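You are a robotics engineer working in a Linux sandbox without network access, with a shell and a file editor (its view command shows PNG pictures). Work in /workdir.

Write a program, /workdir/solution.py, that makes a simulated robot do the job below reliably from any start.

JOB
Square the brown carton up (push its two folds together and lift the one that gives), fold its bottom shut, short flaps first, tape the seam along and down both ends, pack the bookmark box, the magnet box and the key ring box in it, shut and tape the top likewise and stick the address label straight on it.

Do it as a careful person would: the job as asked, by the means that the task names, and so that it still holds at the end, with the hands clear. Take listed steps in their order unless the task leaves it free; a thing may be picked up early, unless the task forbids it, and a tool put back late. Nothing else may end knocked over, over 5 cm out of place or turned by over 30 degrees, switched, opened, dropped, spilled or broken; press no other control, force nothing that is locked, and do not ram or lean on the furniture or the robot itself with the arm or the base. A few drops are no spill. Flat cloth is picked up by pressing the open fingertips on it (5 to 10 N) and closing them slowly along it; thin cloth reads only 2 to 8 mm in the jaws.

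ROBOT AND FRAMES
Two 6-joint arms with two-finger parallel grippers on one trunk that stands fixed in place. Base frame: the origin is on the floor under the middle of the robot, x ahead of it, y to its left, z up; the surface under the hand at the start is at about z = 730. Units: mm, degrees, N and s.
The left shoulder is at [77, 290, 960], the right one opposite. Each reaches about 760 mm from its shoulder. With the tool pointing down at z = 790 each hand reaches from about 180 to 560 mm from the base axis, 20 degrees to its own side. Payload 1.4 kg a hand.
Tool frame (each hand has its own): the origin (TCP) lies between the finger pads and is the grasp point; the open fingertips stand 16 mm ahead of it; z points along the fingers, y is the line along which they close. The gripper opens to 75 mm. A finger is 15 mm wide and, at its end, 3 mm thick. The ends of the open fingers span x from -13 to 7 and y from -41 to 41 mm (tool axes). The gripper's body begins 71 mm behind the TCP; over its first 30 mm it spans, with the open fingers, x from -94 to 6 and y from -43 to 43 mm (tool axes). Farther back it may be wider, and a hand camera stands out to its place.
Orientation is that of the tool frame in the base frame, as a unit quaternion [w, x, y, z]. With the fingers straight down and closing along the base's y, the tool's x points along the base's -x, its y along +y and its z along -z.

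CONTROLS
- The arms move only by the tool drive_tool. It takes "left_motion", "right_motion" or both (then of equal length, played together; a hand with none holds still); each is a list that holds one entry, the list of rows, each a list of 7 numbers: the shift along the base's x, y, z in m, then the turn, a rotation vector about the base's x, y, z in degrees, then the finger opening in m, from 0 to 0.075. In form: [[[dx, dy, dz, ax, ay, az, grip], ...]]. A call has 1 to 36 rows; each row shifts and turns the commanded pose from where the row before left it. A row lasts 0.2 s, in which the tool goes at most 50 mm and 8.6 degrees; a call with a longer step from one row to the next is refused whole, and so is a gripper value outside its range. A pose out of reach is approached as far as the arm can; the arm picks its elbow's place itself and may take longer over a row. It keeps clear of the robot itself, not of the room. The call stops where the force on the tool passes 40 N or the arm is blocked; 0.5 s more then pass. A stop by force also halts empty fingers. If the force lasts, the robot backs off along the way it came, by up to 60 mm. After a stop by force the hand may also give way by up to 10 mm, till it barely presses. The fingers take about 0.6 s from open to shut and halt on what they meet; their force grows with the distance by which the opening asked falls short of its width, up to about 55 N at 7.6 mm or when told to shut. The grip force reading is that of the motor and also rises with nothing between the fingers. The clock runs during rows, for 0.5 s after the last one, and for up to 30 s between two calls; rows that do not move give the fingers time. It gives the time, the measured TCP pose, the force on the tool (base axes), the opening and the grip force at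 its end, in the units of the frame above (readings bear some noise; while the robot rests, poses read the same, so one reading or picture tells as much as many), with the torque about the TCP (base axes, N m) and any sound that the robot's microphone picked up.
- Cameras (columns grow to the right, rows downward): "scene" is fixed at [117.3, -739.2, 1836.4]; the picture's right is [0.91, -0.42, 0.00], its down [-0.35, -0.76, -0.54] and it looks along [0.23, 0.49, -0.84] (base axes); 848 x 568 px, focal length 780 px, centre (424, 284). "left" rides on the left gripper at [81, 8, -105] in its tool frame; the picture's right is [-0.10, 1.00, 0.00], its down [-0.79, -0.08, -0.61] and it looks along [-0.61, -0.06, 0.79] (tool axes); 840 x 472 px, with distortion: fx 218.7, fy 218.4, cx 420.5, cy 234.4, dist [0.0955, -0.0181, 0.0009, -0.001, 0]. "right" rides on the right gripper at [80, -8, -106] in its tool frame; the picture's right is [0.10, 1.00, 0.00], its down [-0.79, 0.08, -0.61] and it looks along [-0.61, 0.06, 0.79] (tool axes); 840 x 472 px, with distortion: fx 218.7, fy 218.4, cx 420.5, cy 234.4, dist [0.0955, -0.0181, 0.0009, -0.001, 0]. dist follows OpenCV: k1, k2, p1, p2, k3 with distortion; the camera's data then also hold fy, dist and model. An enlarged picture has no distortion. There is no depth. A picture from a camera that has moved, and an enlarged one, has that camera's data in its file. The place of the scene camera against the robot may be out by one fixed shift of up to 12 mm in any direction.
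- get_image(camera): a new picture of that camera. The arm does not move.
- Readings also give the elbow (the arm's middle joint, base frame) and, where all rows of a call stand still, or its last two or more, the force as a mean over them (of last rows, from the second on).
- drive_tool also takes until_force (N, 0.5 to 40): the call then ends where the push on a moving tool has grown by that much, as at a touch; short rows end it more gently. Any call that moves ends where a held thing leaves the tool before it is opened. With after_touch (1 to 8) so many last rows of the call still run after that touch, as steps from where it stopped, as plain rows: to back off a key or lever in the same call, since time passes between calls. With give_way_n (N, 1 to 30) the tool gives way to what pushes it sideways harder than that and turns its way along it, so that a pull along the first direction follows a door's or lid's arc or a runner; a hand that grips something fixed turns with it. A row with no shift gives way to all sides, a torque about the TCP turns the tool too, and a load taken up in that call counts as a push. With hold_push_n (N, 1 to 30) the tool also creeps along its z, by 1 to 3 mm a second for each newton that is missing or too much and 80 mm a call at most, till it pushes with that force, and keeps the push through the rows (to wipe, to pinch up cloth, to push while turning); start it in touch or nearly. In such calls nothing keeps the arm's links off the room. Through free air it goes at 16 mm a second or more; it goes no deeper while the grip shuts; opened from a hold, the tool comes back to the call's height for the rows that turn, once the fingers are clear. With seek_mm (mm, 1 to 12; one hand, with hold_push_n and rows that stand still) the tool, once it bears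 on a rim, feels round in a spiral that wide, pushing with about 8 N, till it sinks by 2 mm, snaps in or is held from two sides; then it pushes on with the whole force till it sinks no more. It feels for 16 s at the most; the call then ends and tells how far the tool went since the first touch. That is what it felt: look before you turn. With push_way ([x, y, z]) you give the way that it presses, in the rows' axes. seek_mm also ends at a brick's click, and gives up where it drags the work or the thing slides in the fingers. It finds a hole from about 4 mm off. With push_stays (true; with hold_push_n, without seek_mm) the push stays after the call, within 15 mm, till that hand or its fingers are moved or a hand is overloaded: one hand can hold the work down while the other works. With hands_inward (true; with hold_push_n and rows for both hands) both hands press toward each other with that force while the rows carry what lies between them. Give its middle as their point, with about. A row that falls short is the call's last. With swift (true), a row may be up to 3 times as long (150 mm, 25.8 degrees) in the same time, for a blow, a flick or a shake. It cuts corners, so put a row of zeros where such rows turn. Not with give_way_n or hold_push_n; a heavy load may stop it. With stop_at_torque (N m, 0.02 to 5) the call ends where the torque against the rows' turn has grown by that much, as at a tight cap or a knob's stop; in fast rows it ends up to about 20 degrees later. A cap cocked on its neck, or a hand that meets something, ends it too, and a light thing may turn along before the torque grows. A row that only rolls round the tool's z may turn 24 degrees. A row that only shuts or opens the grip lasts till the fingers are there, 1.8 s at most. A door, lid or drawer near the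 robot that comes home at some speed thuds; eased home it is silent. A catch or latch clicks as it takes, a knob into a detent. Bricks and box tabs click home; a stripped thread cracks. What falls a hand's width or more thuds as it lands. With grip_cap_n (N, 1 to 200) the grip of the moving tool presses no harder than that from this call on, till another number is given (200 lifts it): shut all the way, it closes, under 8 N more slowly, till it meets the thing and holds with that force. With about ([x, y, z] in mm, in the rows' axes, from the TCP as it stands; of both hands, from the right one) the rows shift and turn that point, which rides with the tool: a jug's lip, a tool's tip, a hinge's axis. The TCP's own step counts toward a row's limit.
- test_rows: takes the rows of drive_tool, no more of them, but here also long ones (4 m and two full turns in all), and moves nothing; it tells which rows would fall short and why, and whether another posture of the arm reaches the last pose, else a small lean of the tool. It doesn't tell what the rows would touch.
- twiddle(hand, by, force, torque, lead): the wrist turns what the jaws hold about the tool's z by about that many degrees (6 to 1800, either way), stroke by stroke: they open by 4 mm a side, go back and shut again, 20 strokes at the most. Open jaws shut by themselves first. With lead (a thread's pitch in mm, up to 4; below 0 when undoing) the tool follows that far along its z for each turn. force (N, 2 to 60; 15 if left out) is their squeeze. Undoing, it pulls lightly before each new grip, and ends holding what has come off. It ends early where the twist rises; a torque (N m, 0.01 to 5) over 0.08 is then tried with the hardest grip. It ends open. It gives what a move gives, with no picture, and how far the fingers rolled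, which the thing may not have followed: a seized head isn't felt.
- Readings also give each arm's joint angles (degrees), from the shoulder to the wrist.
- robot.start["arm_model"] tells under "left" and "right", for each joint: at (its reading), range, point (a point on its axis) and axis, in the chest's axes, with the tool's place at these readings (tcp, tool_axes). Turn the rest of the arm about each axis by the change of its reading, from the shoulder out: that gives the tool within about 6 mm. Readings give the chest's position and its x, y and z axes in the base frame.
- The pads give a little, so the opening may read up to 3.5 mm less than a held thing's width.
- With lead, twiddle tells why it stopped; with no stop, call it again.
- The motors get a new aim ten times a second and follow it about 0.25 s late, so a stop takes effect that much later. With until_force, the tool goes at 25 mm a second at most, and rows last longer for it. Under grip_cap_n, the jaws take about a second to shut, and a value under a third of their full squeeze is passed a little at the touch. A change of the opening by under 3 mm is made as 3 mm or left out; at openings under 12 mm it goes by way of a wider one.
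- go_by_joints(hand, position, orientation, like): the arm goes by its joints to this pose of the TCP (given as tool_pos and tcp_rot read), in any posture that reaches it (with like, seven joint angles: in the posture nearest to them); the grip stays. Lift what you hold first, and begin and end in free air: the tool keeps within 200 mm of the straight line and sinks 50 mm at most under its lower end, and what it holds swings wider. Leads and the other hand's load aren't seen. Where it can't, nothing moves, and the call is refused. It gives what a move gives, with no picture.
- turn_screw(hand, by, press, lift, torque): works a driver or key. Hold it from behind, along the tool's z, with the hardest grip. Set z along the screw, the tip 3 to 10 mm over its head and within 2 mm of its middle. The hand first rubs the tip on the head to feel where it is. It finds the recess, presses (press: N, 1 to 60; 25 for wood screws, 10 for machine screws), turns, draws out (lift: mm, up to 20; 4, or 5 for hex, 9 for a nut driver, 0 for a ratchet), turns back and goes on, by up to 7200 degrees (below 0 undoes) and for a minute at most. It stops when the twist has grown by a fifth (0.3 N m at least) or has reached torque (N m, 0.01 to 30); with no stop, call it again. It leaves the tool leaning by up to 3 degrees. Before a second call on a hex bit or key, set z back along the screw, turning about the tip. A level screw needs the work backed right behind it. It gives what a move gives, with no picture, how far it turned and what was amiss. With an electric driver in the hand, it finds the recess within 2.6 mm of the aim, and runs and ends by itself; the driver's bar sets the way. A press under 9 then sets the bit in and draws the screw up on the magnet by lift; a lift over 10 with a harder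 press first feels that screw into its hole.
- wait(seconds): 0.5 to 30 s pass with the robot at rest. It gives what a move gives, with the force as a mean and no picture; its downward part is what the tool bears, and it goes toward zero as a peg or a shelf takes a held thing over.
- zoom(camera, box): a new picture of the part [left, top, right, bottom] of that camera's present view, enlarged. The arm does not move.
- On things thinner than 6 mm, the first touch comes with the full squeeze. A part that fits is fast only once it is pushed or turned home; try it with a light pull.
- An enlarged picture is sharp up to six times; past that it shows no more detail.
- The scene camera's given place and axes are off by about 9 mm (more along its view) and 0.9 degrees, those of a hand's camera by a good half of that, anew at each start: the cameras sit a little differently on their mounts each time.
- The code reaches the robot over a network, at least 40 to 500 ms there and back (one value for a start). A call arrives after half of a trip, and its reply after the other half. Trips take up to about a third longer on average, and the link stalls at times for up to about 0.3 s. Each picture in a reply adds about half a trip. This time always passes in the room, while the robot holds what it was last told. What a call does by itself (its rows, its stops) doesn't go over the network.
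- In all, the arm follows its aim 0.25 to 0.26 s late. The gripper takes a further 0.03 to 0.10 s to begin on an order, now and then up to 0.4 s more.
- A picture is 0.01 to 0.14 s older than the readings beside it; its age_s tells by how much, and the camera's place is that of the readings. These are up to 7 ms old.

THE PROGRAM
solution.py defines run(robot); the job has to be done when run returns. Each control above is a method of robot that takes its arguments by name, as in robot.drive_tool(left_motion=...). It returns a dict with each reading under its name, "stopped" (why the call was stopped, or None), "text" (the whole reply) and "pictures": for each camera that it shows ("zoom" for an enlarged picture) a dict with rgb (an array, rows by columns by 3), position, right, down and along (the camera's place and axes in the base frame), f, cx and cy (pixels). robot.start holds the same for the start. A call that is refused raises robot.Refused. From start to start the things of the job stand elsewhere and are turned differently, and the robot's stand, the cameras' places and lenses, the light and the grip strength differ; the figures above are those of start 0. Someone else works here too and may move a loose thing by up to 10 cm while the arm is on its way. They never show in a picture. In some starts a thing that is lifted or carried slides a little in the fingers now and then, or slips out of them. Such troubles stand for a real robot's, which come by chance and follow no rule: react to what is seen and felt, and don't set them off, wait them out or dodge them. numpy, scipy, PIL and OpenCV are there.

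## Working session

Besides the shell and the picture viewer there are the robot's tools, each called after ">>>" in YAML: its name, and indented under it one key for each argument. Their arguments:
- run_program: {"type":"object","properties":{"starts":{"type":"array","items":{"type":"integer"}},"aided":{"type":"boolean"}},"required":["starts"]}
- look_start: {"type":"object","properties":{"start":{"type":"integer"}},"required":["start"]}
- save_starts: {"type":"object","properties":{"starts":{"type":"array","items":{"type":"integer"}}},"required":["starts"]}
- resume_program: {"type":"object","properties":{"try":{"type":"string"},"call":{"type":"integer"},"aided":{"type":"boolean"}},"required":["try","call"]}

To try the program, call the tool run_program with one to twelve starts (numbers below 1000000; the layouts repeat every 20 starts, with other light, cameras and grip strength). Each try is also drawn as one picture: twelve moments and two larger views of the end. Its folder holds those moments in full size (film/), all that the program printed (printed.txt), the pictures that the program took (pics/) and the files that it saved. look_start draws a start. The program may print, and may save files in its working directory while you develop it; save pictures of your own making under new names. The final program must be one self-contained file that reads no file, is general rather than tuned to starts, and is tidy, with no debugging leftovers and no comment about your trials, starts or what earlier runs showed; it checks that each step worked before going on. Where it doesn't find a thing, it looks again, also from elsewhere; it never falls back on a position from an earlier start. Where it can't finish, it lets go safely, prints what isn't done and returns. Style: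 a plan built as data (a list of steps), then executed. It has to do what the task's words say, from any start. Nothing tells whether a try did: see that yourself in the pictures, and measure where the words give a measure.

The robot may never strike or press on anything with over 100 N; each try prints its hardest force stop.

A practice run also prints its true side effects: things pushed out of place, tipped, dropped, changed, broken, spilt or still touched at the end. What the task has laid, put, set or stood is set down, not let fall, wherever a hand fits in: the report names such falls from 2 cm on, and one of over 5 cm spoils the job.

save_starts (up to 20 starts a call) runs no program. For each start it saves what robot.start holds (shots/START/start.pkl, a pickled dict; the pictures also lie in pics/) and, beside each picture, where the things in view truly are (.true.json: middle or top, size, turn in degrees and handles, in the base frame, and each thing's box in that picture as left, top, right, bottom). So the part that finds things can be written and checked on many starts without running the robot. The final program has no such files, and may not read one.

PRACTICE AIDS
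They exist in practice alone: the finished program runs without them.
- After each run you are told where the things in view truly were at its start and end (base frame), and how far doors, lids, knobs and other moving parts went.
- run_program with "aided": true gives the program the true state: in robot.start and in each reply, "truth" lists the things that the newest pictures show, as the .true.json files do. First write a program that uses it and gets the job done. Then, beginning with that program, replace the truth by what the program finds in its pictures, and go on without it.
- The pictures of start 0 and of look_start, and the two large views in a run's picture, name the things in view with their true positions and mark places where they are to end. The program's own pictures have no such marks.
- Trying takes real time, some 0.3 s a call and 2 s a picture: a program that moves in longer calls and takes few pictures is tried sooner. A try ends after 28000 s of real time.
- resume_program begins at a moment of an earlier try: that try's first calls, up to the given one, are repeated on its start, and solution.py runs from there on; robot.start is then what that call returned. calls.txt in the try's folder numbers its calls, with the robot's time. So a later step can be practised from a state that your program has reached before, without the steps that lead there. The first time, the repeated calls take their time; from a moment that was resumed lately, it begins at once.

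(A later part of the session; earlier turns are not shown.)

```bash
cd /workdir; for s in 616 619; do echo == $s; sed -n '/== 3 gun/,$p' runs/123_start$s/log.txt | grep -E "^---|PRINT|SETUP|see tape|pick_gun:[0-9]+/[gf]|HEARD" | cut -c1-85; done
```

```text
== 616
--- scenario 0 100
  see tape p29 m0.63/531 [453,-610,759] y39 err[0,0,0] 0.9 REJECTED
  see tape p30 m0.83/1143 [446,-613,759] y37 err[-7,-3,0] -1.0 
#87 pick_gun:2155/g R[376,-699,759] F[0,0,0] g34 
  see tape p31 m0.70/945 [440,-639,759] y-176 err[3,0,2] 3.0 REJECTED
  see tape p31 m0.49/1116 [445,-632,759] y165 err[8,7,2] -16.3 REJECTED
  see tape p32 m0.74/1908 [440,-639,759] y-176 err[3,0,2] 3.1 
  see tape p33 m0.72/459 [436,-641,759] y-178 err[-1,-2,2] 0.6 
#112 pick_gun:2155/g R[536,-662,754] F[-4,3,6] g22 d[-7,3,-7] 
  see tape p34 m0.79/855 [398,-616,759] y119 err[0,-3,2] 1.3 
--- recover
  see tape p35 m0.80/837 [396,-617,759] y119 err[-2,-4,2] 1.0 
  see tape p36 m0.72/441 [395,-616,759] y119 err[-3,-3,2] 1.0 
#131 pick_gun:2155/g R[426,-705,743] F[-1,1,0] g22 
  see tape p37 m0.90/945 [444,-607,759] y35 err[-4,0,2] 0.9 
  see tape p38 m0.73/1026 [445,-605,759] y35 err[-3,2,2] 1.4 
#146 pick_gun:2149/f R[347,-624,763] F[1,0,-2] g60  >> stopped in row 3 (right hand):
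PRINT Trying to lay the tape gun ready: the fingers met something beside the tape gun
  see tape p39 m0.91/945 [443,-609,759] y34 err[-5,-2,2] 0.4 REJECTED
  see tape p40 m0.91/1890 [443,-608,759] y34 err[-5,-1,2] 0.2 
  see tape p42 m0.91/945 [444,-607,759] y35 err[-4,0,2] 0.8 
  see tape p43 m0.74/1026 [443,-606,759] y35 err[-5,1,2] 1.3 
#165 pick_gun:2149/f R[345,-626,762] F[0,0,0] g60  >> stopped in row 2 (right hand): 
PRINT Trying to lay the tape gun ready: the fingers met something beside the tape gun
  see tape p44 m0.91/945 [444,-609,759] y35 err[-4,-2,2] 0.0 REJECTED
  see tape p45 m0.89/1890 [443,-609,759] y35 err[-5,-2,2] 0.1 
  see tape p47 m0.91/945 [444,-607,759] y35 err[-4,0,2] 0.4 
  see tape p48 m0.73/1026 [442,-607,759] y36 err[-6,0,2] 0.7 
#186 pick_gun:2149/f R[344,-627,762] F[1,-1,-1] g60  >> stopped in row 2 (right hand)
PRINT Trying to lay the tape gun ready: the fingers met something beside the tape gun
  see tape p49 m0.92/945 [443,-609,759] y35 err[-5,-2,2] 0.2 REJECTED
  see tape p50 m0.91/1890 [443,-609,759] y35 err[-5,-2,2] 0.0 
  see tape p52 m0.92/945 [443,-607,759] y35 err[-5,0,2] 0.4 
  see tape p53 m0.74/1026 [443,-607,759] y36 err[-5,0,2] 0.7 
#205 pick_gun:2149/f R[345,-626,761] F[1,0,-2] g60  >> stopped in row 3 (right hand):
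PRINT Trying to lay the tape gun ready: the fingers met something beside the tape gun
--- result False
--- scenario 1 70
  see tape p54 m0.79/450 [445,-608,759] y36 err[-3,-1,2] 0.5 
#218 pick_gun:2155/g R[362,-649,743] F[-1,1,0] g22 c[390,-328,737] w2 b:0,0,0,0 t:0,0
  see tape p55 m0.69/945 [399,-606,759] y-178 err[1,-4,2] 2.1 REJECTED
  see tape p55 m0.55/927 [429,-547,778] y148 err[31,55,21] -32.2 REJECTED
  see tape p56 m0.72/1755 [399,-605,759] y-178 err[1,-3,2] 2.2 
  see tape p57 m0.68/441 [400,-600,759] y180 err[2,2,2] -0.4 
#236 pick_gun:2155/g R[493,-617,743] F[2,-2,1] g22 
  see tape p58 m0.90/945 [443,-585,759] y70 err[-1,-1,1] -0.1 REJECTED
  see tape p58 m0.44/900 [385,-776,778] y-106 err[-59,-192,20] 4.1 REJECTED
  see tape p59 m0.92/1080 [443,-585,759] y70 err[-1,-1,1] 0.3 
  see tape p60 m0.73/882 [445,-581,759] y69 err[1,3,1] -1.5 
  see tape p61 m0.00/963 [695,-606,759] y75 err[31,-17,2] 39.5 REJECTED
  see tape p61 m0.81/810 [656,-587,759] y32 err[-8,2,2] -2.6 REJECTED
  see tape p62 m0.00/1926 [695,-607,759] y75 err[31,-18,2] 39.8 REJECTED
  see tape p62 m0.79/1791 [660,-584,759] y35 err[-4,5,2] 0.3 
--- recover
  see tape p63 m0.71/963 [665,-586,759] y36 err[1,3,2] 1.0 REJECTED
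  see tape p63 m0.71/963 [665,-586,759] y36 err[1,3,2] 1.0 REJECTED
  see tape p64 m0.71/1791 [665,-586,759] y36 err[1,3,2] 1.0 
  see tape p65 m0.66/657 [659,-588,759] y36 err[-5,1,2] 0.8 
#273 pick_gun:2155/g R[604,-612,750] F[-2,1,1] g22 
  see tape p66 m0.91/945 [451,-602,759] y30 err[-3,-1,2] 1.2 REJECTED
  see tape p66 m0.90/936 [451,-602,759] y30 err[-3,-1,2] 1.0 REJECTED
  see tape p67 m0.81/1881 [450,-602,759] y30 err[-3,-1,2] 1.1 
PRINT Trying to lay the tape gun ready: there is no room to move the tape gun.
  see tape p68 m0.96/855 [445,-600,759] y29 err[-6,-1,2] 0.2 REJECTED
  see tape p69 m0.94/1701 [445,-599,759] y29 err[-5,-1,2] 1.3 
  see tape p71 m0.55/702 [441,-590,759] y28 err[-5,4,2] 0.4 REJECTED
  see tape p72 m0.81/855 [440,-592,759] y29 err[-5,1,1] 0.8 
  see tape p73 m0.87/873 [445,-556,759] y32 err[-7,0,2] -1.4 
  see tape p74 m0.92/909 [447,-556,759] y34 err[-5,0,2] 0.8 
PRINT Trying to lay the tape gun ready: there is no room to move the tape gun.
  see tape p76 m0.74/711 [447,-555,759] y32 err[-5,1,2] -1.2 
  see tape p77 m0.85/927 [413,-559,759] y32 err[-6,-1,2] 0.2 
  see tape p78 m0.93/891 [413,-559,759] y32 err[-5,-2,2] 0.2 
  see tape p79 m0.66/531 [410,-556,759] y31 err[-6,0,2] 0.3 
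#340 pick_gun:2155/g R[351,-572,744] F[0,0,0] g22 
  see tape p80 m0.91/945 [444,-607,759] y35 err[-5,0,2] 0.9 
  see tape p81 m0.76/1026 [447,-601,759] y36 err[-2,6,2] 1.7 
#352 pick_gun:2149/f R[349,-621,761] F[-1,0,1] g60  >> stopped in row 2 (right hand):
#355 pick_gun:2155/g R[392,-630,757] F[1,0,1] g38 
  see tape p82 m0.97/891 [444,-595,759] y-30 err[-4,3,0] 0.3 
  see tape p83 m0.90/1062 [443,-597,759] y-30 err[-5,1,0] 0.2 
#373 pick_gun:2155/g R[379,-580,742] F[-1,-1,5] g22 
  see tape p84 m0.85/1134 [443,-607,759] y34 err[-6,0,0] -0.6 
  see tape p85 m0.86/1134 [443,-608,759] y34 err[-6,-1,0] -0.5 
--- result True
PRINT The carton is packed, taped shut and labelled.
== 619
--- scenario 0 100
  see tape p29 m0.75/450 [471,-605,759] y35 err[0,3,0] -0.8 
#85 pick_gun:2155/g R[397,-690,758] F[1,-1,-1] g39 
  see tape p30 m0.36/945 [445,-601,759] y-170 err[-10,46,2] -20.2 REJECTED
  see tape p30 m0.69/963 [458,-647,759] y-146 err[3,0,2] 3.7 REJECTED
  see tape p31 m0.29/1611 [445,-601,759] y-173 err[-10,46,2] -23.5 REJECTED
  see tape p31 m0.63/1926 [459,-648,759] y-148 err[4,-1,2] 1.8 REJECTED
  see tape p32 m0.28/1899 [434,-581,759] y-176 err[-21,66,2] -25.9 REJECTED
  see tape p32 m0.64/2826 [458,-646,759] y-146 err[3,1,2] 3.7 REJECTED
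  see tape p33 m0.27/2268 [439,-582,759] y-177 err[-16,65,2] -26.8 REJECTED
  see tape p33 m0.64/3726 [457,-646,759] y-146 err[2,1,2] 3.6 
  see tape p34 m0.69/441 [456,-644,759] y-149 err[1,3,2] 0.9 
#108 pick_gun:2155/g R[553,-619,755] F[0,0,10] g22 d[-8,3,-10] 
  see tape p35 m0.73/837 [397,-610,759] y124 err[2,-8,2] 0.4 REJECTED
  see tape p35 m0.73/837 [397,-610,759] y124 err[2,-8,2] 0.4 REJECTED
  see tape p36 m0.68/1656 [396,-609,759] y125 err[1,-7,2] 0.7 REJECTED
  see tape p36 m0.68/1656 [396,-609,759] y125 err[1,-7,2] 0.6 REJECTED
  see tape p37 m0.64/2313 [397,-609,759] y125 err[2,-7,2] 0.9 REJECTED
  see tape p37 m0.45/2421 [382,-610,778] y125 err[-13,-8,21] 1.4 REJECTED
  see tape p38 m0.66/2907 [397,-609,759] y124 err[2,-7,2] 0.4 
--- recover
  see tape p39 m0.74/819 [394,-605,759] y125 err[-1,-3,2] 0.6 REJECTED
  see tape p39 m0.71/837 [397,-609,759] y125 err[2,-7,2] 0.5 REJECTED
  see tape p40 m0.67/1647 [396,-608,759] y125 err[1,-6,2] 0.8 REJECTED
  see tape p40 m0.68/1647 [397,-608,759] y125 err[2,-6,2] 0.8 REJECTED
  see tape p41 m0.66/2304 [397,-608,759] y125 err[2,-6,2] 0.7 REJECTED
  see tape p41 m0.39/2061 [510,-792,778] y-56 err[115,-190,21] 0.3 REJECTED
  see tape p42 m0.66/2412 [397,-608,759] y125 err[2,-6,2] 0.8 
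  see tape p43 m0.70/405 [394,-603,759] y124 err[-1,-1,2] -0.3 
#137 pick_gun:2155/g R[431,-689,742] F[-2,0,1] g22 
  see tape p44 m0.84/945 [457,-604,759] y36 err[-4,2,2] 0.8 
  see tape p45 m0.77/414 [454,-604,759] y33 err[-4,0,2] -1.2 
#151 pick_gun:2149/f R[388,-591,763] F[0,1,-1] g60  >> stopped in row 2 (right hand):
PRINT Trying to lay the tape gun ready: the fingers met something beside the tape gun
  see tape p46 m0.51/747 [300,-686,759] y-149 err[-152,-86,2] -2.1 REJECTED
  see tape p47 m0.72/1827 [447,-600,759] y33 err[-2,-3,2] 0.3 
  see tape p49 m0.81/891 [442,-592,759] y34 err[-4,2,2] 1.7 
  see tape p50 m0.70/414 [440,-591,759] y31 err[-2,0,2] -1.1 
#170 pick_gun:2149/f R[374,-577,763] F[0,0,0] g60  >> stopped in row 2 (right hand): 
PRINT Trying to lay the tape gun ready: the fingers met something beside the tape gun
  see tape p51 m0.93/873 [434,-589,759] y31 err[-4,-1,2] 0.6 REJECTED
  see tape p52 m0.80/1710 [434,-589,759] y31 err[-4,-1,2] 0.8 
  see tape p54 m0.92/882 [433,-586,759] y30 err[-5,2,2] -0.0 
  see tape p55 m0.83/423 [434,-590,759] y28 err[-4,-2,2] -2.4 
#189 pick_gun:2149/f R[369,-571,763] F[-1,-1,0] g60  >> stopped in row 2 (right hand)
PRINT Trying to lay the tape gun ready: the fingers met something beside the tape gun
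  see tape p56 m0.91/891 [433,-587,759] y30 err[-5,1,2] 0.0 REJECTED
  see tape p57 m0.91/1719 [433,-587,759] y29 err[-5,1,2] -0.7 
  see tape p59 m0.92/891 [433,-586,759] y30 err[-5,2,2] -0.1 
  see tape p60 m0.77/414 [434,-590,759] y27 err[-4,-2,2] -2.6 
#208 pick_gun:2149/f R[371,-571,763] F[0,1,-1] g60  >> stopped in row 2 (right hand):
PRINT Trying to lay the tape gun ready: the fingers met something beside the tape gun
--- result False
--- scenario 1 70
  see tape p61 m0.75/243 [432,-588,759] y30 err[-6,0,2] -0.2 REJECTED
  see tape p62 m0.83/936 [438,-585,759] y31 err[0,3,2] 0.6 REJECTED
  see tape p62 m0.85/909 [434,-587,759] y30 err[-4,1,2] 0.1 REJECTED
  see tape p63 m0.94/1755 [434,-588,759] y30 err[-4,0,2] 0.1 
#221 pick_gun:2155/g R[346,-619,743] F[0,0,0] g22 
  see tape p64 m0.73/945 [443,-599,759] y-179 err[2,-3,1] 1.5 REJECTED
  see tape p64 m0.73/945 [443,-599,759] y-178 err[2,-3,1] 1.5 REJECTED
  see tape p65 m0.71/1827 [444,-599,759] y-179 err[2,-4,2] 2.5 
  see tape p66 m0.66/450 [443,-593,759] y179 err[1,3,2] -0.3 
#237 pick_gun:2155/g R[540,-620,755] F[0,1,10] g22 d[-5,2,-7] 
  see tape p67 m0.76/828 [390,-608,759] y117 err[-1,-4,2] -0.2 REJECTED
  see tape p67 m0.75/837 [393,-612,759] y117 err[2,-8,2] -0.2 REJECTED
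  see tape p68 m0.73/1665 [391,-610,759] y117 err[0,-6,2] -0.3 
  see tape p69 m0.66/855 [392,-606,759] y118 err[1,-2,2] 0.5 
  see tape p70 m0.00/864 [616,-602,759] y115 err[43,-17,2] 29.8 REJECTED
  see tape p70 m0.79/819 [570,-589,759] y85 err[-3,-4,2] 0.4 REJECTED
  see tape p71 m0.00/1863 [634,-613,759] y112 err[61,-28,2] 26.8 REJECTED
  see tape p71 m0.80/1737 [570,-589,759] y85 err[-3,-4,2] 0.5 
--- recover
  see tape p72 m0.89/945 [571,-585,759] y85 err[-2,0,2] 0.4 REJECTED
  see tape p72 m0.90/945 [571,-585,759] y85 err[-2,0,2] 0.4 REJECTED
  see tape p73 m0.78/1881 [570,-589,759] y86 err[-3,-4,2] 0.5 
  see tape p74 m0.55/468 [572,-584,759] y84 err[-1,1,2] -1.5 REJECTED
  see tape p75 m0.89/945 [572,-588,759] y85 err[-1,-3,2] 0.3 REJECTED
  see tape p75 m0.88/945 [572,-588,759] y85 err[-1,-3,2] 0.3 REJECTED
  see tape p76 m0.80/1863 [571,-590,759] y86 err[-2,-5,2] 0.6 
#284 pick_gun:2155/g R[553,-660,750] F[-3,1,3] g22 
  see tape p77 m0.88/945 [503,-606,759] y47 err[-3,1,2] 0.8 REJECTED
  see tape p77 m0.89/945 [503,-606,759] y47 err[-3,1,2] 0.8 REJECTED
  see tape p78 m0.87/1890 [503,-607,759] y46 err[-3,0,2] 0.5 
  see tape p79 m0.68/621 [502,-608,759] y45 err[-4,-1,2] -0.9 
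#305 pick_gun:2155/g R[452,-640,750] F[-2,1,5] g22 
  see tape p80 m0.82/945 [471,-609,759] y31 err[-2,2,2] 0.8 REJECTED
  see tape p80 m0.82/945 [471,-609,759] y31 err[-2,2,2] 0.8 REJECTED
  see tape p81 m0.89/1890 [468,-612,759] y31 err[-5,-1,2] 0.6 
  see tape p82 m0.76/423 [469,-611,759] y29 err[-4,0,2] -1.1 
#322 pick_gun:2149/f R[403,-593,763] F[0,0,0] g60  >> stopped in row 2 (right hand): 
PRINT Trying to lay the tape gun ready: the fingers met something beside the tape gun
  see tape p83 m0.89/909 [467,-611,759] y31 err[-6,0,2] 0.6 REJECTED
  see tape p84 m0.87/1863 [467,-611,759] y31 err[-6,0,2] 0.7 
  see tape p86 m0.91/891 [469,-609,759] y31 err[-4,2,2] 0.8 
  see tape p87 m0.76/414 [469,-611,759] y29 err[-4,0,2] -1.1 
#342 pick_gun:2149/f R[404,-594,763] F[2,0,-1] g60  >> stopped in row 2 (right hand):
PRINT Trying to lay the tape gun ready: the fingers met something beside the tape gun
  see tape p88 m0.91/891 [467,-611,759] y31 err[-6,0,2] 0.6 REJECTED
  see tape p89 m0.88/1836 [468,-611,759] y31 err[-5,0,2] 0.6 
  see tape p91 m0.91/891 [468,-609,759] y31 err[-5,2,2] 0.8 
  see tape p92 m0.72/423 [469,-611,759] y29 err[-4,0,2] -1.2 
#361 pick_gun:2149/f R[405,-594,763] F[0,0,-1] g60  >> stopped in row 2 (right hand):
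PRINT Trying to lay the tape gun ready: the fingers met something beside the tape gun
  see tape p93 m0.89/909 [467,-611,759] y31 err[-6,0,2] 0.7 REJECTED
  see tape p94 m0.91/1854 [468,-611,759] y31 err[-5,0,2] 0.6 
  see tape p96 m0.91/909 [469,-609,759] y31 err[-4,2,2] 0.8 
  see tape p97 m0.77/423 [469,-611,759] y29 err[-4,0,2] -1.2 
#380 pick_gun:2149/f R[403,-594,763] F[0,0,1] g60  >> stopped in row 2 (right hand): 
PRINT Trying to lay the tape gun ready: the fingers met something beside the tape gun
--- result False
PRINT The carton is packed, taped shut and labelled.
```

```bash
cd /workdir; cp w/solution_122.py solution.py; grep -E "^#(8[2-7]|14[3-7]|16[4-6]|35[0-5]) " runs/123_start616/log.txt | cut -c1-120; grep -E "^#(8[1-5]|15[0-2]|17[01]|32[1-3]|34[23]) " runs/123_start619/log.txt | cut -c1-120; cat > /tmp/t.py <<'EOF'
import sys; sys.path.insert(0,'/workdir/dev')
from off import *
ims=[]
for r,ps in (('123_start616',(38,40,81)),('123_start619',(45,52,82))):
    for v,p in zip(shots(r,ps),ps):
        g=obj(r,f'fit{p:03d}')['fit'].thing; im=drawn(v,[g]); c=v.pixels(np.array([g.at(-50,-17,0)]))[0].astype(int)
        x,y=np.clip(c[0]-140,0,560),np.clip(c[1]-100,0,272); ims.append(cv2.resize(im[y:y+200,x:x+280],None,fx=2,fy=2,interpolation=cv2.INTER_CUBIC))
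save(tile(ims,3))
EOF
python3 /tmp/t.py
```

```text
#82 approach:1821/t R[356,-659,829] F[0,0,1] g75 
#83 pick_gun:2146/m R[351,-661,759] F[-1,0,1] g60 
#84 pick_gun:2147/s R[356,-659,760] F[-1,-1,0] g60 
#85 pick_gun:2150/m R[377,-700,762] F[-1,1,1] g60 
#86 pick_gun:2154/s R[376,-699,761] F[0,0,1] g60 
#87 pick_gun:2155/g R[376,-699,759] F[0,0,0] g34 
#143 pick_gun:2146/m R[345,-624,760] F[0,1,2] g60 c[390,-328,738] w2 b:0,0,0,0 t:0,0,0,0
#144 pick_gun:2147/s R[347,-623,761] F[-1,0,0] g60 
#145 pick_gun:2147/s R[346,-623,761] F[1,0,0] g60 
#146 pick_gun:2149/f R[347,-624,763] F[1,0,-2] g60  >> stopped in row 3 (right hand): the force on the tool changed by a
#147 pick_gun:2150/m R[388,-631,760] F[1,0,-1] g60  >> stopped in row 9 (right hand): the force on the tool changed by a
#164 pick_gun:2147/s R[345,-626,762] F[0,1,0] g60 
#165 pick_gun:2149/f R[345,-626,762] F[0,0,0] g60  >> stopped in row 2 (right hand): the force on the tool changed by as
#166 pick_gun:2150/m R[386,-636,760] F[0,0,1] g60 c[390,-328,737] w2 b:0,0,0,0 t:0,0,0,0 >> stopped in row 9 (right hand
#351 pick_gun:2146/m R[348,-622,761] F[-1,0,3] g60 
#352 pick_gun:2149/f R[349,-621,761] F[-1,0,1] g60  >> stopped in row 2 (right hand): the force on the tool changed by a
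#353 pick_gun:2150/m R[391,-632,760] F[-4,1,4] g60 
#354 pick_gun:2154/s R[392,-631,760] F[-3,0,3] g60 
#355 pick_gun:2155/g R[392,-630,757] F[1,0,1] g38 
#81 pick_gun:2147/s R[380,-649,761] F[0,0,2] g60 
#82 pick_gun:2150/m R[398,-691,762] F[0,0,1] g60 
#83 pick_gun:2154/s R[398,-691,762] F[1,0,1] g60 
#84 pick_gun:2154/s R[398,-691,761] F[0,-1,2] g60 
#85 pick_gun:2155/g R[397,-690,758] F[1,-1,-1] g39 
#150 pick_gun:2147/s R[389,-591,762] F[0,0,1] g60 
#151 pick_gun:2149/f R[388,-591,763] F[0,1,-1] g60  >> stopped in row 2 (right hand): the force on the tool changed by a
#152 pick_gun:2150/m R[390,-611,762] F[0,1,0] g60  >> stopped in row 6 (right hand): the force on the tool changed by as
#170 pick_gun:2149/f R[374,-577,763] F[0,0,0] g60  >> stopped in row 2 (right hand): the force on the tool changed by as
#171 pick_gun:2150/m R[376,-600,763] F[0,0,0] g60  >> stopped in row 7 (right hand): the force on the tool changed by as
#321 pick_gun:2147/s R[404,-593,762] F[-1,2,4] g60 
#322 pick_gun:2149/f R[403,-593,763] F[0,0,0] g60  >> stopped in row 2 (right hand): the force on the tool changed by as
#323 pick_gun:2150/m R[404,-612,762] F[0,0,2] g60  >> stopped in row 6 (right hand): the force on the tool changed by as
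#342 pick_gun:2149/f R[404,-594,763] F[2,0,-1] g60  >> stopped in row 2 (right hand): the force on the tool changed by a
#343 pick_gun:2150/m R[405,-612,762] F[0,-1,1] g60  >> stopped in row 6 (right hand): the force on the tool changed by a
```

View /workdir/w/a.png

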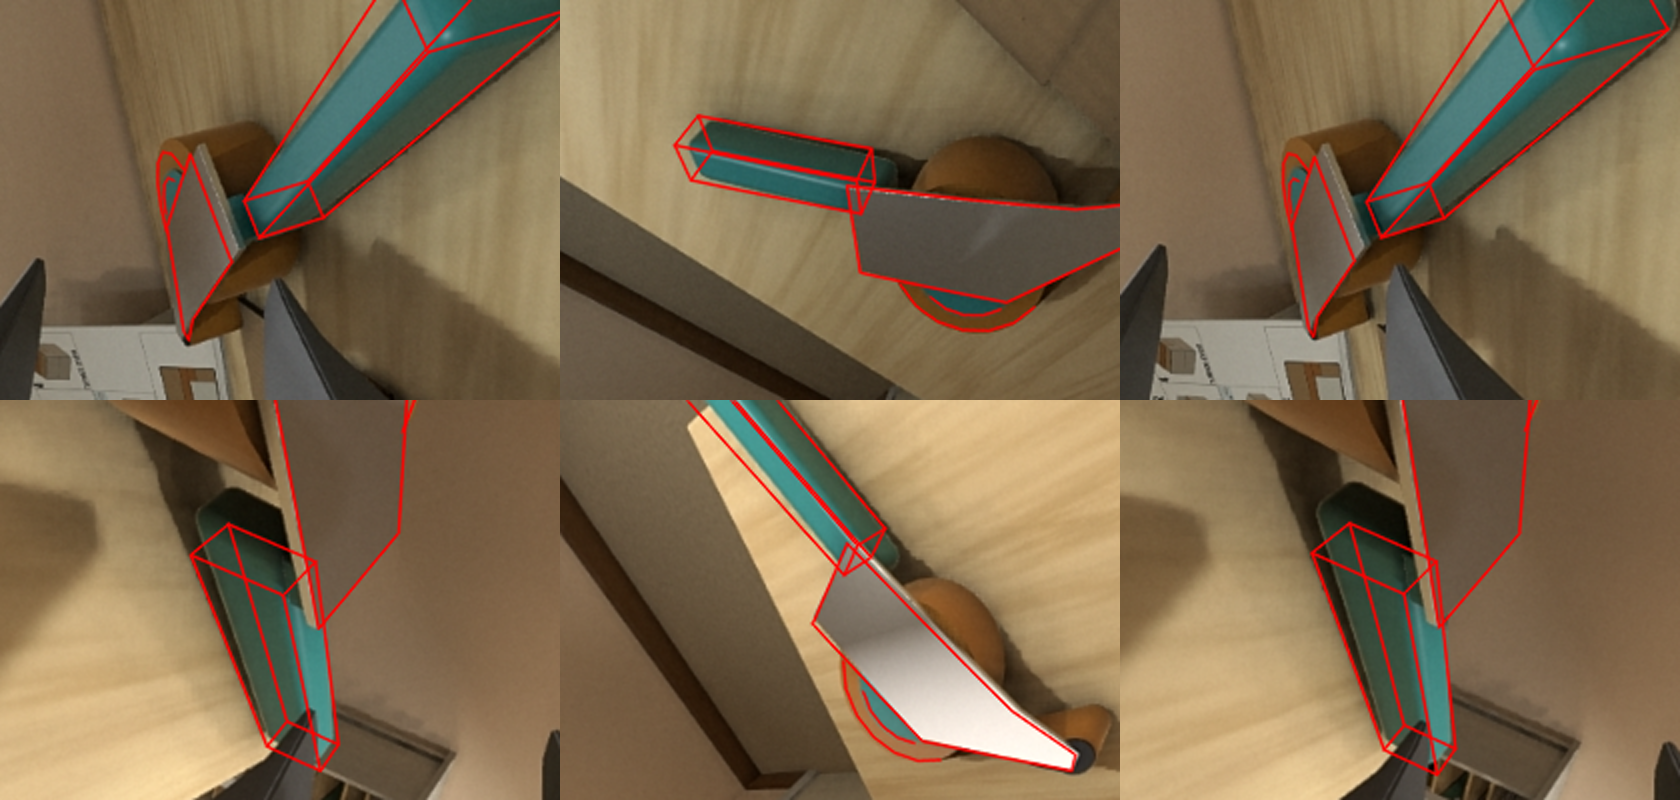

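```bash
cd /workdir/dev; grep -E "^#14[0-9] " ../runs/123_start619/log.txt | cut -c1-60; cat > p_gun2.py <<'EOF'

def PATCH(job):
    rig = job.rig; rig.take_reading(rig.robot.start)
    for h in HANDS:
        rig[h].sent = rig[h].read_pose(); rig[h].trim = np.zeros(6); rig[h].aim = rig[h].here().gripping(75.0)
    job.things[GUN] = resting_gun(vec(459, -605, 0), 35, 180)
def gun_trials(job):
    rig = job.rig; t0 = time.time()
    for n in range(15):
        if time.time() - t0 > 270: break
        v = n % 3
        try:
            g = job.things[GUN]
            gs = [x for x in GUN_GRASPS if abs(x.lean) == 68 and x.along in (-66, -88) and gun_ease(job, g, x, 5) > 5]
            grasp = gs[(n // 3 * 3) % len(gs)]
            job.approach(GUN, {RIGHT: way_out(gun_aim(g, grasp))[-1].gripping(75.0)}, leeway=45)
            aim = gun_aim(job.things[GUN], grasp)
            near, clear = ({RIGHT: s} for s in way_out(aim))
            rig.move(near); rig.settle(RIGHT)
            if v: aim = aim.moved(8 * unit(at_height(aim.rotation[:, 2], 0)))
            st = rig.move({RIGHT: aim}, speed=5, touch=18 if v else 7)
            rig.settle(RIGHT)
            if v == 2: rig.move({RIGHT: aim.pushing(-7 * UP)})
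            rig.grip([RIGHT], 0.0); a = rig[RIGHT].gap()
            rig.move({RIGHT: aim.gripping(0.0).up(18)}, speed=8, loose=True); b = rig[RIGHT].gap()
            rig.move({RIGHT: aim.gripping(0.0)}, speed=5, loose=True)
            rig.grip([RIGHT], 60.0); rig.move(near, clear, loose=True)
            log('--- V', v, tuple(grasp), 'stop' if st else '', round(a), round(b))
        except Trouble as e:
            log('--- TROUBLE', v, e)
PLAN[3] = Step('gun trials', gun_trials)
EOF
./bld from=123_start619:3 stop=3 tries=1 p_gun2.py
```

```text
#140 set_down:1986/m R[379,-646,755] F[-2,2,3] g22 
#141 set_down:1987/m R[379,-646,749] F[-2,1,3] g22 
#142 set_down:1990/g R[374,-649,741] F[1,-1,0] g60 
#143 set_down:1991/m R[374,-649,819] F[0,0,-1] g60 
#144 view_from:1734/t R[421,-567,971] F[-1,1,1] g75 
#146 approach:1814/t R[391,-595,831] F[0,0,0] g75 
#148 pick_gun:2146/m R[389,-590,762] F[0,1,2] g60 
#149 pick_gun:2147/s R[390,-590,762] F[0,0,2] g60 
resume 123_start619 77
```

>>> resume_program:
  try: "123_start619"
  call: 144
  aided: true

```text
start 619: the program crashed; ended at 539 s after 110 calls; force stops 0; side effects: none; picture: runs/124_start619/film.png
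truly, at the start (base frame, mm): brown carton middle [528.0, -116.0, 732.0], turned -119.0 degrees; bookmark box middle [525.0, 237.0, 742.0], turned -41.0 degrees; brown carton inside top [489.0, -94.0, 813.0], turned -119.0 degrees; magnet box middle [525.0, 88.0, 746.0], turned -44.0 degrees; key ring box middle [384.0, 143.0, 744.0], turned 32.0 degrees; address label middle [690.0, 153.0, 805.0], turned -67.0 degrees; brown carton back bottom flap middle [370.0, -211.0, 741.0], turned to 0.0 degrees (shut 90.0, open 0.0); chipboard gift tag middle [390.0, 640.0, 761.0], turned -7.0 degrees; chipboard gift tag middle [220.0, 640.0, 761.0], turned 6.0 degrees; brown carton front bottom flap middle [448.0, -71.0, 732.0], turned to 0.0 degrees (shut 90.0, open 0.0); brown carton back wall middle [449.0, -256.0, 741.0], turned to 178.0 degrees (shut 90.0, open 0.0); brown carton left bottom flap middle [466.0, -47.0, 738.0], turned to 0.0 degrees (shut 90.0, open 0.0); kitchen scale tare button middle [415.0, 724.0, 779.0], slid to -0.0 (shut 0.0, open 2.0); brown carton left wall middle [542.0, -90.0, 738.0], turned to 2.0 degrees (shut 90.0, open 0.0); brown carton back top flap middle [529.0, -300.0, 741.0], turned to 0.0 degrees (shut 90.0, open 0.0); brown carton front top flap middle [607.0, -161.0, 732.0], turned to 0.0 degrees (shut 90.0, open 0.0)
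truly, at the end (base frame, mm): brown carton middle [528.0, -116.0, 732.0], turned -119.0 degrees; bookmark box middle [525.0, 237.0, 742.0], turned -41.0 degrees; brown carton inside top [489.0, -94.0, 813.0], turned -119.0 degrees; magnet box middle [525.0, 88.0, 746.0], turned -44.0 degrees; key ring box middle [384.0, 143.0, 744.0], turned 32.0 degrees; address label middle [690.0, 153.0, 805.0], turned -67.0 degrees; teal tape gun middle [496.0, -626.0, 757.0], turned 107.0 degrees; chipboard gift tag middle [220.0, 640.0, 761.0], turned 6.0 degrees; chipboard gift tag middle [390.0, 640.0, 761.0], turned -7.0 degrees; brown carton back top flap middle [529.0, -300.0, 741.0], turned to 0.0 degrees (shut 90.0, open 0.0); kitchen scale tare button middle [415.0, 724.0, 779.0], slid to -0.0 (shut 0.0, open 2.0); brown carton back wall middle [449.0, -256.0, 741.0], turned to 178.0 degrees (shut 90.0, open 0.0); kitchen scale middle [360.0, 810.0, 769.0], turned 0.0 degrees
truly, parts that move: brown carton back bottom flap turns from 90 (shut) to 0 (open) degrees: 0 at the start, 0 to 0 on the way, 0 at the end; brown carton front bottom flap turns from 90 (shut) to 0 (open) degrees: 0 at the start, 0 to 0 on the way, 0 at the end; brown carton back wall turns from 90 (shut) to 0 (open) degrees: 178 at the start, 178 to 178 on the way, 178 at the end; brown carton left bottom flap turns from 90 (shut) to 0 (open) degrees: 0 at the start, 0 to 0 on the way, 0 at the end; kitchen scale tare button slides from 0 (shut) to 2 (open) mm: -0 at the start, -0 to -0 on the way, -0 at the end; brown carton left wall turns from 90 (shut) to 0 (open) degrees: 2 at the start, 2 to 2 on the way, 2 at the end; brown carton back top flap turns from 90 (shut) to 0 (open) degrees: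 0 at the start, 0 to 0 on the way, 0 at the end; brown carton front top flap turns from 90 (shut) to 0 (open) degrees: 0 at the start, 0 to 0 on the way, 0 at the end
Traceback (most recent call last):
  File "solution.py", line 3878, in run
    _run(robot)
    ~~~~^^^^^^^
  File "solution.py", line 3755, in run
    if not attempt(job, step):
           ~~~~~~~^^^^^^^^^^^
  File "solution.py", line 3867, in attempt
    try: ok = _attempt(job, step)
              ~~~~~~~~^^^^^^^^^^^
  File "solution.py", line 3731, in attempt
    step.action(job, *step.arguments)
    ~~~~~~~~~~~^^^^^^^^^^^^^^^^^^^^^^
  File "solution.py", line 3893, in gun_trials
    grasp = gs[(n // 3 * 3) % len(gs)]
               ~~~~~~~~~~~~~^~~~~~~~~
ZeroDivisionError: integer modulo by zero
```

```bash
cd /workdir; cp w/solution_122.py solution.py; grep -E "^---|see tape|Error" runs/124_start619/log.txt | cut -c1-85
```

```text
  see tape p1 m0.73/891 [458,-609,759] y33 err[-2,-4,2] -1.7 
--- V 0 (-66, 2, 0, -68)  40 40
  see tape p2 m0.73/909 [461,-617,759] y31 err[2,-11,2] -7.4 
--- V 1 (-66, 2, 0, -68)  42 42
  see tape p3 m0.71/828 [467,-621,759] y38 err[5,-10,2] -8.2 
--- V 2 (-66, 2, 0, -68)  44 42
  see tape p4 m0.67/1026 [474,-621,759] y47 err[6,-7,2] -6.5 
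--- V 0 (-88, 26, 0, -68) stop 35 35
  see tape p5 m0.69/828 [480,-628,759] y47 err[5,-9,2] -8.5 
--- V 1 (-88, 2, 0, -68)  0 0
  see tape p6 m0.55/747 [488,-628,759] y61 err[7,-4,2] -12.0 REJECTED
  see tape p7 m0.00/918 [474,-634,759] y54 err[-7,-10,2] -19.3 REJECTED
  see tape p7 m0.68/837 [479,-622,759] y74 err[-2,2,2] 1.3 REJECTED
  see tape p8 m0.40/1854 [484,-625,759] y52 err[3,-1,2] -20.6 REJECTED
  see tape p8 m0.62/1782 [478,-623,759] y73 err[-3,1,2] 0.1 REJECTED
  see tape p9 m0.37/2781 [484,-623,759] y51 err[3,1,2] -22.4 REJECTED
  see tape p9 m0.61/2610 [479,-626,759] y73 err[-2,-2,2] -0.3 REJECTED
  see tape p10 m0.00/3591 [482,-623,759] y50 err[1,1,2] -23.4 REJECTED
  see tape p10 m0.63/3339 [478,-625,759] y73 err[-3,-1,2] -0.1 
--- TROUBLE 2 the tape gun has moved
  see tape p11 m0.71/387 [484,-626,759] y69 err[3,-2,2] -4.0 
--- V 0 (-88, -25, 180, -68)  0 0
  see tape p12 m0.57/522 [484,-624,759] y82 err[-3,2,2] -4.3 REJECTED
  see tape p13 m0.61/846 [483,-626,759] y81 err[-4,0,2] -5.4 REJECTED
  see tape p13 m0.85/837 [485,-626,759] y87 err[-2,0,2] 1.2 
--- TROUBLE 1 the tape gun has moved
  see tape p14 m0.70/423 [485,-626,759] y86 err[-2,0,2] -0.4 
--- V 2 (-66, -10, 180, -68)  39 39
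  see tape p15 m0.64/486 [487,-627,759] y90 err[-2,1,2] 0.1 REJECTED
  see tape p16 m0.85/837 [486,-628,759] y91 err[-3,0,2] 1.4 
--- V 0 (-66, -10, 180, -68)  0 0
  see tape p17 m0.54/477 [492,-627,759] y94 err[-4,-1,2] -13.3 REJECTED
  see tape p18 m0.77/846 [495,-631,759] y108 err[-1,-5,2] 0.7 
--- TROUBLE 1 the tape gun has moved
ZeroDivisionError: integer modulo by zero
```

```bash
cd /workdir/dev; python3 - <<'EOF'
from ed import sub
sub('g','''    if skims(job.things[GUN], grasp):
        aim = aim.up(rig.feel_down(RIGHT, 30).tcp[2] - aim.tcp[2]).pushing(-2 * UP)
    if rig.move({RIGHT: aim}, speed=5, touch=7):
''','''    skimming = skims(job.things[GUN], grasp)
    if skimming:
        aim = aim.moved(8 * unit(at_height(aim.rotation[:, 2], 0)))
    if rig.move({RIGHT: aim}, speed=5, touch=18 if skimming else 7):
''')
sub('g','''    rig.settle(RIGHT)
    rig.grip([RIGHT], 0.0)
    if not 17 < rig[RIGHT].gap() < 26 + min(20,''','''    rig.settle(RIGHT)
    if skimming:  # the lower finger stays on the table, while the upper one draws the handle onto it
        rig.move({RIGHT: aim.pushing(-7 * UP)})
    rig.grip([RIGHT], 0.0)
    if not 17 < rig[RIGHT].gap() < 26 + min(22,''')
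EOF
./bld final; sed -n 95,150p ../fin/e_find.py; cat > /tmp/t.py <<'EOF'
import sys; sys.path.insert(0,'/workdir/dev')
from off import *
import time
for r,groups in (('123_start619',((30,31,32,33),(35,36,37,38),(64,65),(72,73),(81,),(29,))),('123_start616',((31,32),(63,64),(30,),(84,85))),('121_start602',((54,55,56),(48,),(36,37)))):
    job=obj(r,'state03')
    for ps in groups:
        V=shots(r,ps); g=obj(r,f'fit{ps[-1]:03d}')['fit'].thing; S=job.screens(GUN)
        a=refine(g,V,S,('x','y','yaw')); 
        if g.over!=180: 
            w=locate(resting_gun(g.centre,g.yaw,180),V,S,{"x":21,"y":21,"yaw":18}); print(r[-3:],ps,g.over,round(a.match,2),'as down',round(w.match,2)); continue
        b=refine(a.thing,V,S,('x','y','yaw','z','pitch','roll'))
        print(r[-3:],ps,g.over,round(a.match,2),round(b.match,2),turn_of(a.thing.rotation.T@b.thing.rotation).round(1),(b.thing.centre-a.thing.centre).round(1),flush=True)
EOF
timeout 100 python3 /tmp/t.py
```

```text
        samples = edge_samples(thing)
        points, tangents = edge_points(thing, samples)
        moved = [edge_points(thing.varied(name, 0.1), samples)[0] for name in names]
        screens, rows, found = thing.screens() + others, [], []
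        for view in views:
            pixels, normals, scale = in_picture(view, points, tangents)
            use = view.shows(points, pixels) & (scale > 0.15) & ~hidden(view.centre, points, screens)
            if use.any():
                slopes = [((view.pixels(p[use]) - pixels[use]) * normals[use]).sum(1) / 0.1 for p in moved]
                rows.append(np.reshape(slopes, (len(names), use.sum())).T)
                found.append(edge_offsets(view, pixels[use], normals[use], reach))
        if not rows:
            return Fit(thing, 0, 0)
        rows, (offset, strength) = np.vstack(rows), np.hstack(found)
        change = np.zeros(len(names))
        for _ in range(4):
            weight = strength ** 2 / (1 + ((offset - rows @ change) / (0.4 * reach)) ** 2)
            change = np.linalg.solve(rows.T @ (rows * weight[:, None]) + 0.05 * np.eye(len(names)), rows.T @ (weight * offset))
        for name, amount in zip(names, change):
            thing = thing.varied(name, amount)
        match, seen = float(np.mean(np.minimum(strength / 0.45, 1) ** 2)), len(offset) * thing.spacing
    return Fit(thing, match, seen)


def worth(fit):
    return (fit.match - 0.3) * fit.seen if fit.seen else -math.inf


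def locate(thing, views, others, spans, free=()):
    """The best fit of a thing within the spans; the values named in free are only refined."""
    names = list(dict.fromkeys([*spans, *free]))
    fits = [refine(rough, views, others, names) for rough in rough_fits(thing, views, others, spans)]
    return max(fits, key=worth)


def colours_from_above(views, sheet):
    """Each view's colours on a level sheet, and where it looks down on that steeply enough."""
    points = sheet_points(sheet)
    for view in views:
        colours, valid = view.sample(view.colours(), points)
        valid &= unit(view.centre - points)[..., 2] > 0.5
        valid &= ~hidden(view.centre, points.reshape(-1, 3), ROBOT_BODY).reshape(valid.shape)
        yield view, colours, valid


def table_tints(views):
    """For each camera: how it renders the colour of the table."""
    sheet, tints = from_above(TABLE_Z, 10, 520, 310, 150, -650), {}
    for hand in HANDS:
        colours = np.vstack([c[valid] for view, c, valid in colours_from_above(views, sheet) if view.hand == hand])
        tints[hand] = np.median(colours[colours[:, 0] > np.median(colours[:, 0])], 0)
    return tints


def coloured(hue):
    """A test for one colour, given as its difference from the table's."""
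Traceback (most recent call last):
  File "/tmp/t.py", line 12, in <module>
    print(r[-3:],ps,g.over,round(a.match,2),round(b.match,2),turn_of(a.thing.rotation.T@b.thing.rotation).round(1),(b.thing.centre-a.thing.centre).round(1),flush=True)
    ~~~~~^^^^^^^^^^^^^^^^^^^^^^^^^^^^^^^^^^^^^^^^^^^^^^^^^^^^^^^^^^^^^^^^^^^^^^^^^^^^^^^^^^^^^^^^^^^^^^^^^^^^^^^^^^^^^^^^^^^^^^^^^^^^^^^^^^^^^^^^^^^^^^^^^^^^^^^^^^^^^^
TypeError: print() got an unexpected keyword argument 'flush'
```

```bash
cd /workdir/dev; sed -i 's/,flush=True//' /tmp/t.py; timeout 100 python3 /tmp/t.py
```

```text
PRINT 619 (30, 31, 32, 33) 180 0.64 0.71 [3.  5.5 3.7] [ 0.7 -3.3 -5. ]
PRINT 619 (35, 36, 37, 38) 180 0.66 0.75 [-0.9  5.4 -0.1] [-2.9  3.9  0.9]
PRINT 619 (64, 65) 180 0.7 0.75 [-0.5  5.4  2.9] [-0.1  0.3 -1.9]
PRINT 619 (72, 73) 180 0.78 0.86 [-2.3  3.8 -1.1] [1. 3. 0.]
PRINT 619 (81,) 180 0.88 0.96 [-3.9  1.3 -0.1] [ 0.3 -1.1 -1.2]
PRINT 619 (29,) 0 0.75 as down 0.45
PRINT 616 (31, 32) 180 0.74 0.79 [-1.2  6.8  4.1] [-1.4  1.4  1. ]
PRINT 616 (63, 64) 180 0.71 0.81 [-5.9  0.7  1.5] [  4.5 -11.3  -9.4]
PRINT 616 (30,) 0 0.83 as down 0.48
PRINT 616 (84, 85) 0 0.85 as down 0.48
PRINT 602 (54, 55, 56) -90 0.65 as down 0.39
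PRINT 602 (48,) -90 0.91 as down 0.64
PRINT 602 (36, 37) 0 0.76 as down 0.4
```

```bash
cd /workdir/dev; cat > /tmp/t.py <<'EOF'
import sys; sys.path.insert(0,'/workdir/dev')
from off import *
C=[]
for r,groups in (('123_start619',((30,31,32,33),(35,36,37,38),(64,65),(72,73),(81,),(45,),(74,))),('123_start616',((31,32),(63,64),(38,),(71,))),('121_start602',((48,),))):
    job=obj(r,'state03')
    for ps in groups: C.append((shots(r,ps),obj(r,f'fit{ps[-1]:03d}')['fit'].thing,job.screens(GUN)))
old=Gun.edges
for pitch,roll,dz,dh in ((0,0,0,7),(4,-2,2,0),(3.5,0,1.5,0),(4,-1.5,1,2),(3,-1.5,1,3),(4.5,-2,0,4),(4,-3,1.5,0)):
    def edges(self):
        if self.over!=180: return old(self)
        back=[(a,b) for a,b in circle(*GUN_HUB[:2],37,-25)+circle(*GUN_HUB[:2],53,-24) if a[1]+b[1]>60]
        E=back+loop(*(vec(x,y,-27) for x,y in GUN_PLATE))+cuboid(-94,-17,58,10,-17+dh,17+dh); R=ry(pitch)@rx(roll)
        return [(R@a+dz*UP,R@b+dz*UP) for a,b in E]
    Gun.edges=edges
    M=[locate(resting_gun(g.centre,g.yaw,180),V,S,{'x':7,'y':7,'yaw':6}).match for V,g,S in C]
    print(pitch,roll,dz,dh,np.round(np.array(M)*100).astype(int),round(np.mean(M[:-1]),3))
EOF
timeout 100 python3 /tmp/t.py
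```

```text
PRINT 0 0 0 7 [64 66 72 78 88 74 53 74 71 73 55 62] 0.698
PRINT 4 -2 2 0 [69 73 71 90 95 84 72 76 88 82 79 67] 0.8
PRINT 3.5 0 1.5 0 [72 71 73 90 92 88 65 79 81 83 70 66] 0.784
PRINT 4 -1.5 1 2 [69 75 72 92 95 86 82 76 84 80 79 66] 0.809
PRINT 3 -1.5 1 3 [65 75 71 91 95 71 72 77 83 86 74 67] 0.781
PRINT 4.5 -2 0 4 [66 77 74 87 94 82 83 78 84 74 86 64] 0.804
PRINT 4 -3 1.5 0 [65 74 68 91 95 75 76 75 89 80 88 71] 0.797
```

```bash
cd /workdir/dev; python3 - <<'EOF'
from ed import sub
sub('d','''        if self.over == FACE_DOWN:
            return back + loop(*(vec(x, y, -27) for x, y in GUN_PLATE)) + cuboid(-94, -17, 58, 10, -10, 24)
''','''        if self.over == FACE_DOWN:  # it then rocks on its hub until the handle's end is down
            edges = back + loop(*(vec(x, y, -27) for x, y in GUN_PLATE)) + cuboid(-94, -17, 58, 10, -15, 19)
            return [tuple(ry(4) @ rx(-1.5) @ end + UP for end in edge) for edge in edges]
''')
sub('e','if max(fit.match for fit in fits) < 0.7:','if max(fit.match for fit in fits) < 0.75:')
sub('g','    for _ in range(5):\n        if job.gun_home','    for _ in range(6):\n        if job.gun_home')
EOF
./bld final; awk 'length>130' ../solution.py; diff ../w/solution_122.py ../solution.py; (timeout 110 python3 q15.py 119_start602 1 8 > /tmp/o1 2>&1 &  (timeout 50 python3 dry3.py 1 25 4 7; timeout 70 python3 q15.py 115_start545 2 8) > /tmp/o2 2>&1; wait); cat /tmp/o1 /tmp/o2 | cut -c1-200
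```

```text
1183,1184c1183,1185
<         if self.over == FACE_DOWN:
<             return back + loop(*(vec(x, y, -27) for x, y in GUN_PLATE)) + cuboid(-94, -17, 58, 10, -10, 24)
---
>         if self.over == FACE_DOWN:  # it then rocks on its hub until the handle's end is down
>             edges = back + loop(*(vec(x, y, -27) for x, y in GUN_PLATE)) + cuboid(-94, -17, 58, 10, -15, 19)
>             return [tuple(ry(4) @ rx(-1.5) @ end + UP for end in edge) for edge in edges]
1562c1563
<     if max(fit.match for fit in fits) < 0.7:
---
>     if max(fit.match for fit in fits) < 0.75:
2118a2120,2124
> def skims(gun, grasp):
>     """Whether a finger has to slide along the table to get under the handle, whose end sinks when the gun lies face down."""
>     return gun.over == FACE_DOWN and abs(grasp.lean) == FLAT_LEAN
> 
> 
2121c2127,2128
<     return [grasp for grasp in GUN_GRASPS if gun.at(grasp.along, -17, 0)[2] > TABLE_Z + 25]
---
>     return [grasp for grasp in GUN_GRASPS
>             if gun.at(grasp.along, -17, 0)[2] > TABLE_Z + 25 and (grasp.along > -70 or not skims(gun, grasp))]
2142c2149,2152
<     if rig.move({RIGHT: aim}, speed=5, touch=7):
---
>     skimming = skims(job.things[GUN], grasp)
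>     if skimming:
>         aim = aim.moved(8 * unit(at_height(aim.rotation[:, 2], 0)))
>     if rig.move({RIGHT: aim}, speed=5, touch=18 if skimming else 7):
2146a2157,2158
>     if skimming:  # the lower finger stays on the table, while the upper one draws the handle onto it
>         rig.move({RIGHT: aim.pushing(-7 * UP)})
2148c2160
<     if not 17 < rig[RIGHT].gap() < 26 + min(20, 0.5 * abs(wrap(grasp.lean - job.things[GUN].over, 0, 180))):
---
>     if not 17 < rig[RIGHT].gap() < 26 + min(22, 0.5 * abs(wrap(grasp.lean - job.things[GUN].over, 0, 180))):
2231c2243
<     for _ in range(5):
---
>     for _ in range(6):
3666c3678
< TRIES = 8
---
> TRIES = 12
529 -395 20 180 True [440,-610,35,180] [440,-610,155,0] [440,-610,35,0] 38c 18s
360 -454 14 180 True [440,-610,35,180] [440,-610,155,0] [440,-610,35,0] 38c 19s
465 -443 42 180 True [440,-610,35,180] [440,-610,155,0] [440,-610,35,0] 38c 18s
509 -640 -35 180 True [440,-610,35,180] [440,-610,155,0] [440,-610,35,0] 38c 17s
421 -601 105 180 True [440,-610,35,180] [440,-610,155,0] [440,-610,35,0] 38c 18s
448 -534 173 180 True [440,-610,35,180] [440,-610,155,0] [440,-610,35,0] 39c 17s
4 ok 475c 100p 14s
7 ok 463c 98p 14s
442 -590 114 180 True [360,-650,35,180] [360,-650,-55,0] [360,-650,35,0] 38c 18s
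382 -500 82 180 True [360,-650,35,180] [360,-650,-55,0] [360,-650,35,0] 38c 18s
416 -663 38 180 True [360,-650,35,180] [360,-650,-55,0] [360,-650,35,0] 38c 17s
487 -624 -55 180 True [360,-650,35,0] 16c 1s
```

```bash
cd /workdir; cp solution.py w/solution_125.py; grep -nE "open\(|pickle|truth|DEV|start [0-9]" solution.py | head; tail -12 solution.py
```

```text
    except (Trouble, job.rig.robot.Refused) as trouble:
        print(f"Letting go: {trouble}.")


def run(robot):
    job = Job(robot)
    for number, step in enumerate(PLAN):
        if not attempt(job, step):
            give_up(job)
            print("Not done: " + "; ".join(step.words for step in PLAN[number:]) + ".")
            return
    print("The carton is packed, taped shut and labelled.")
```

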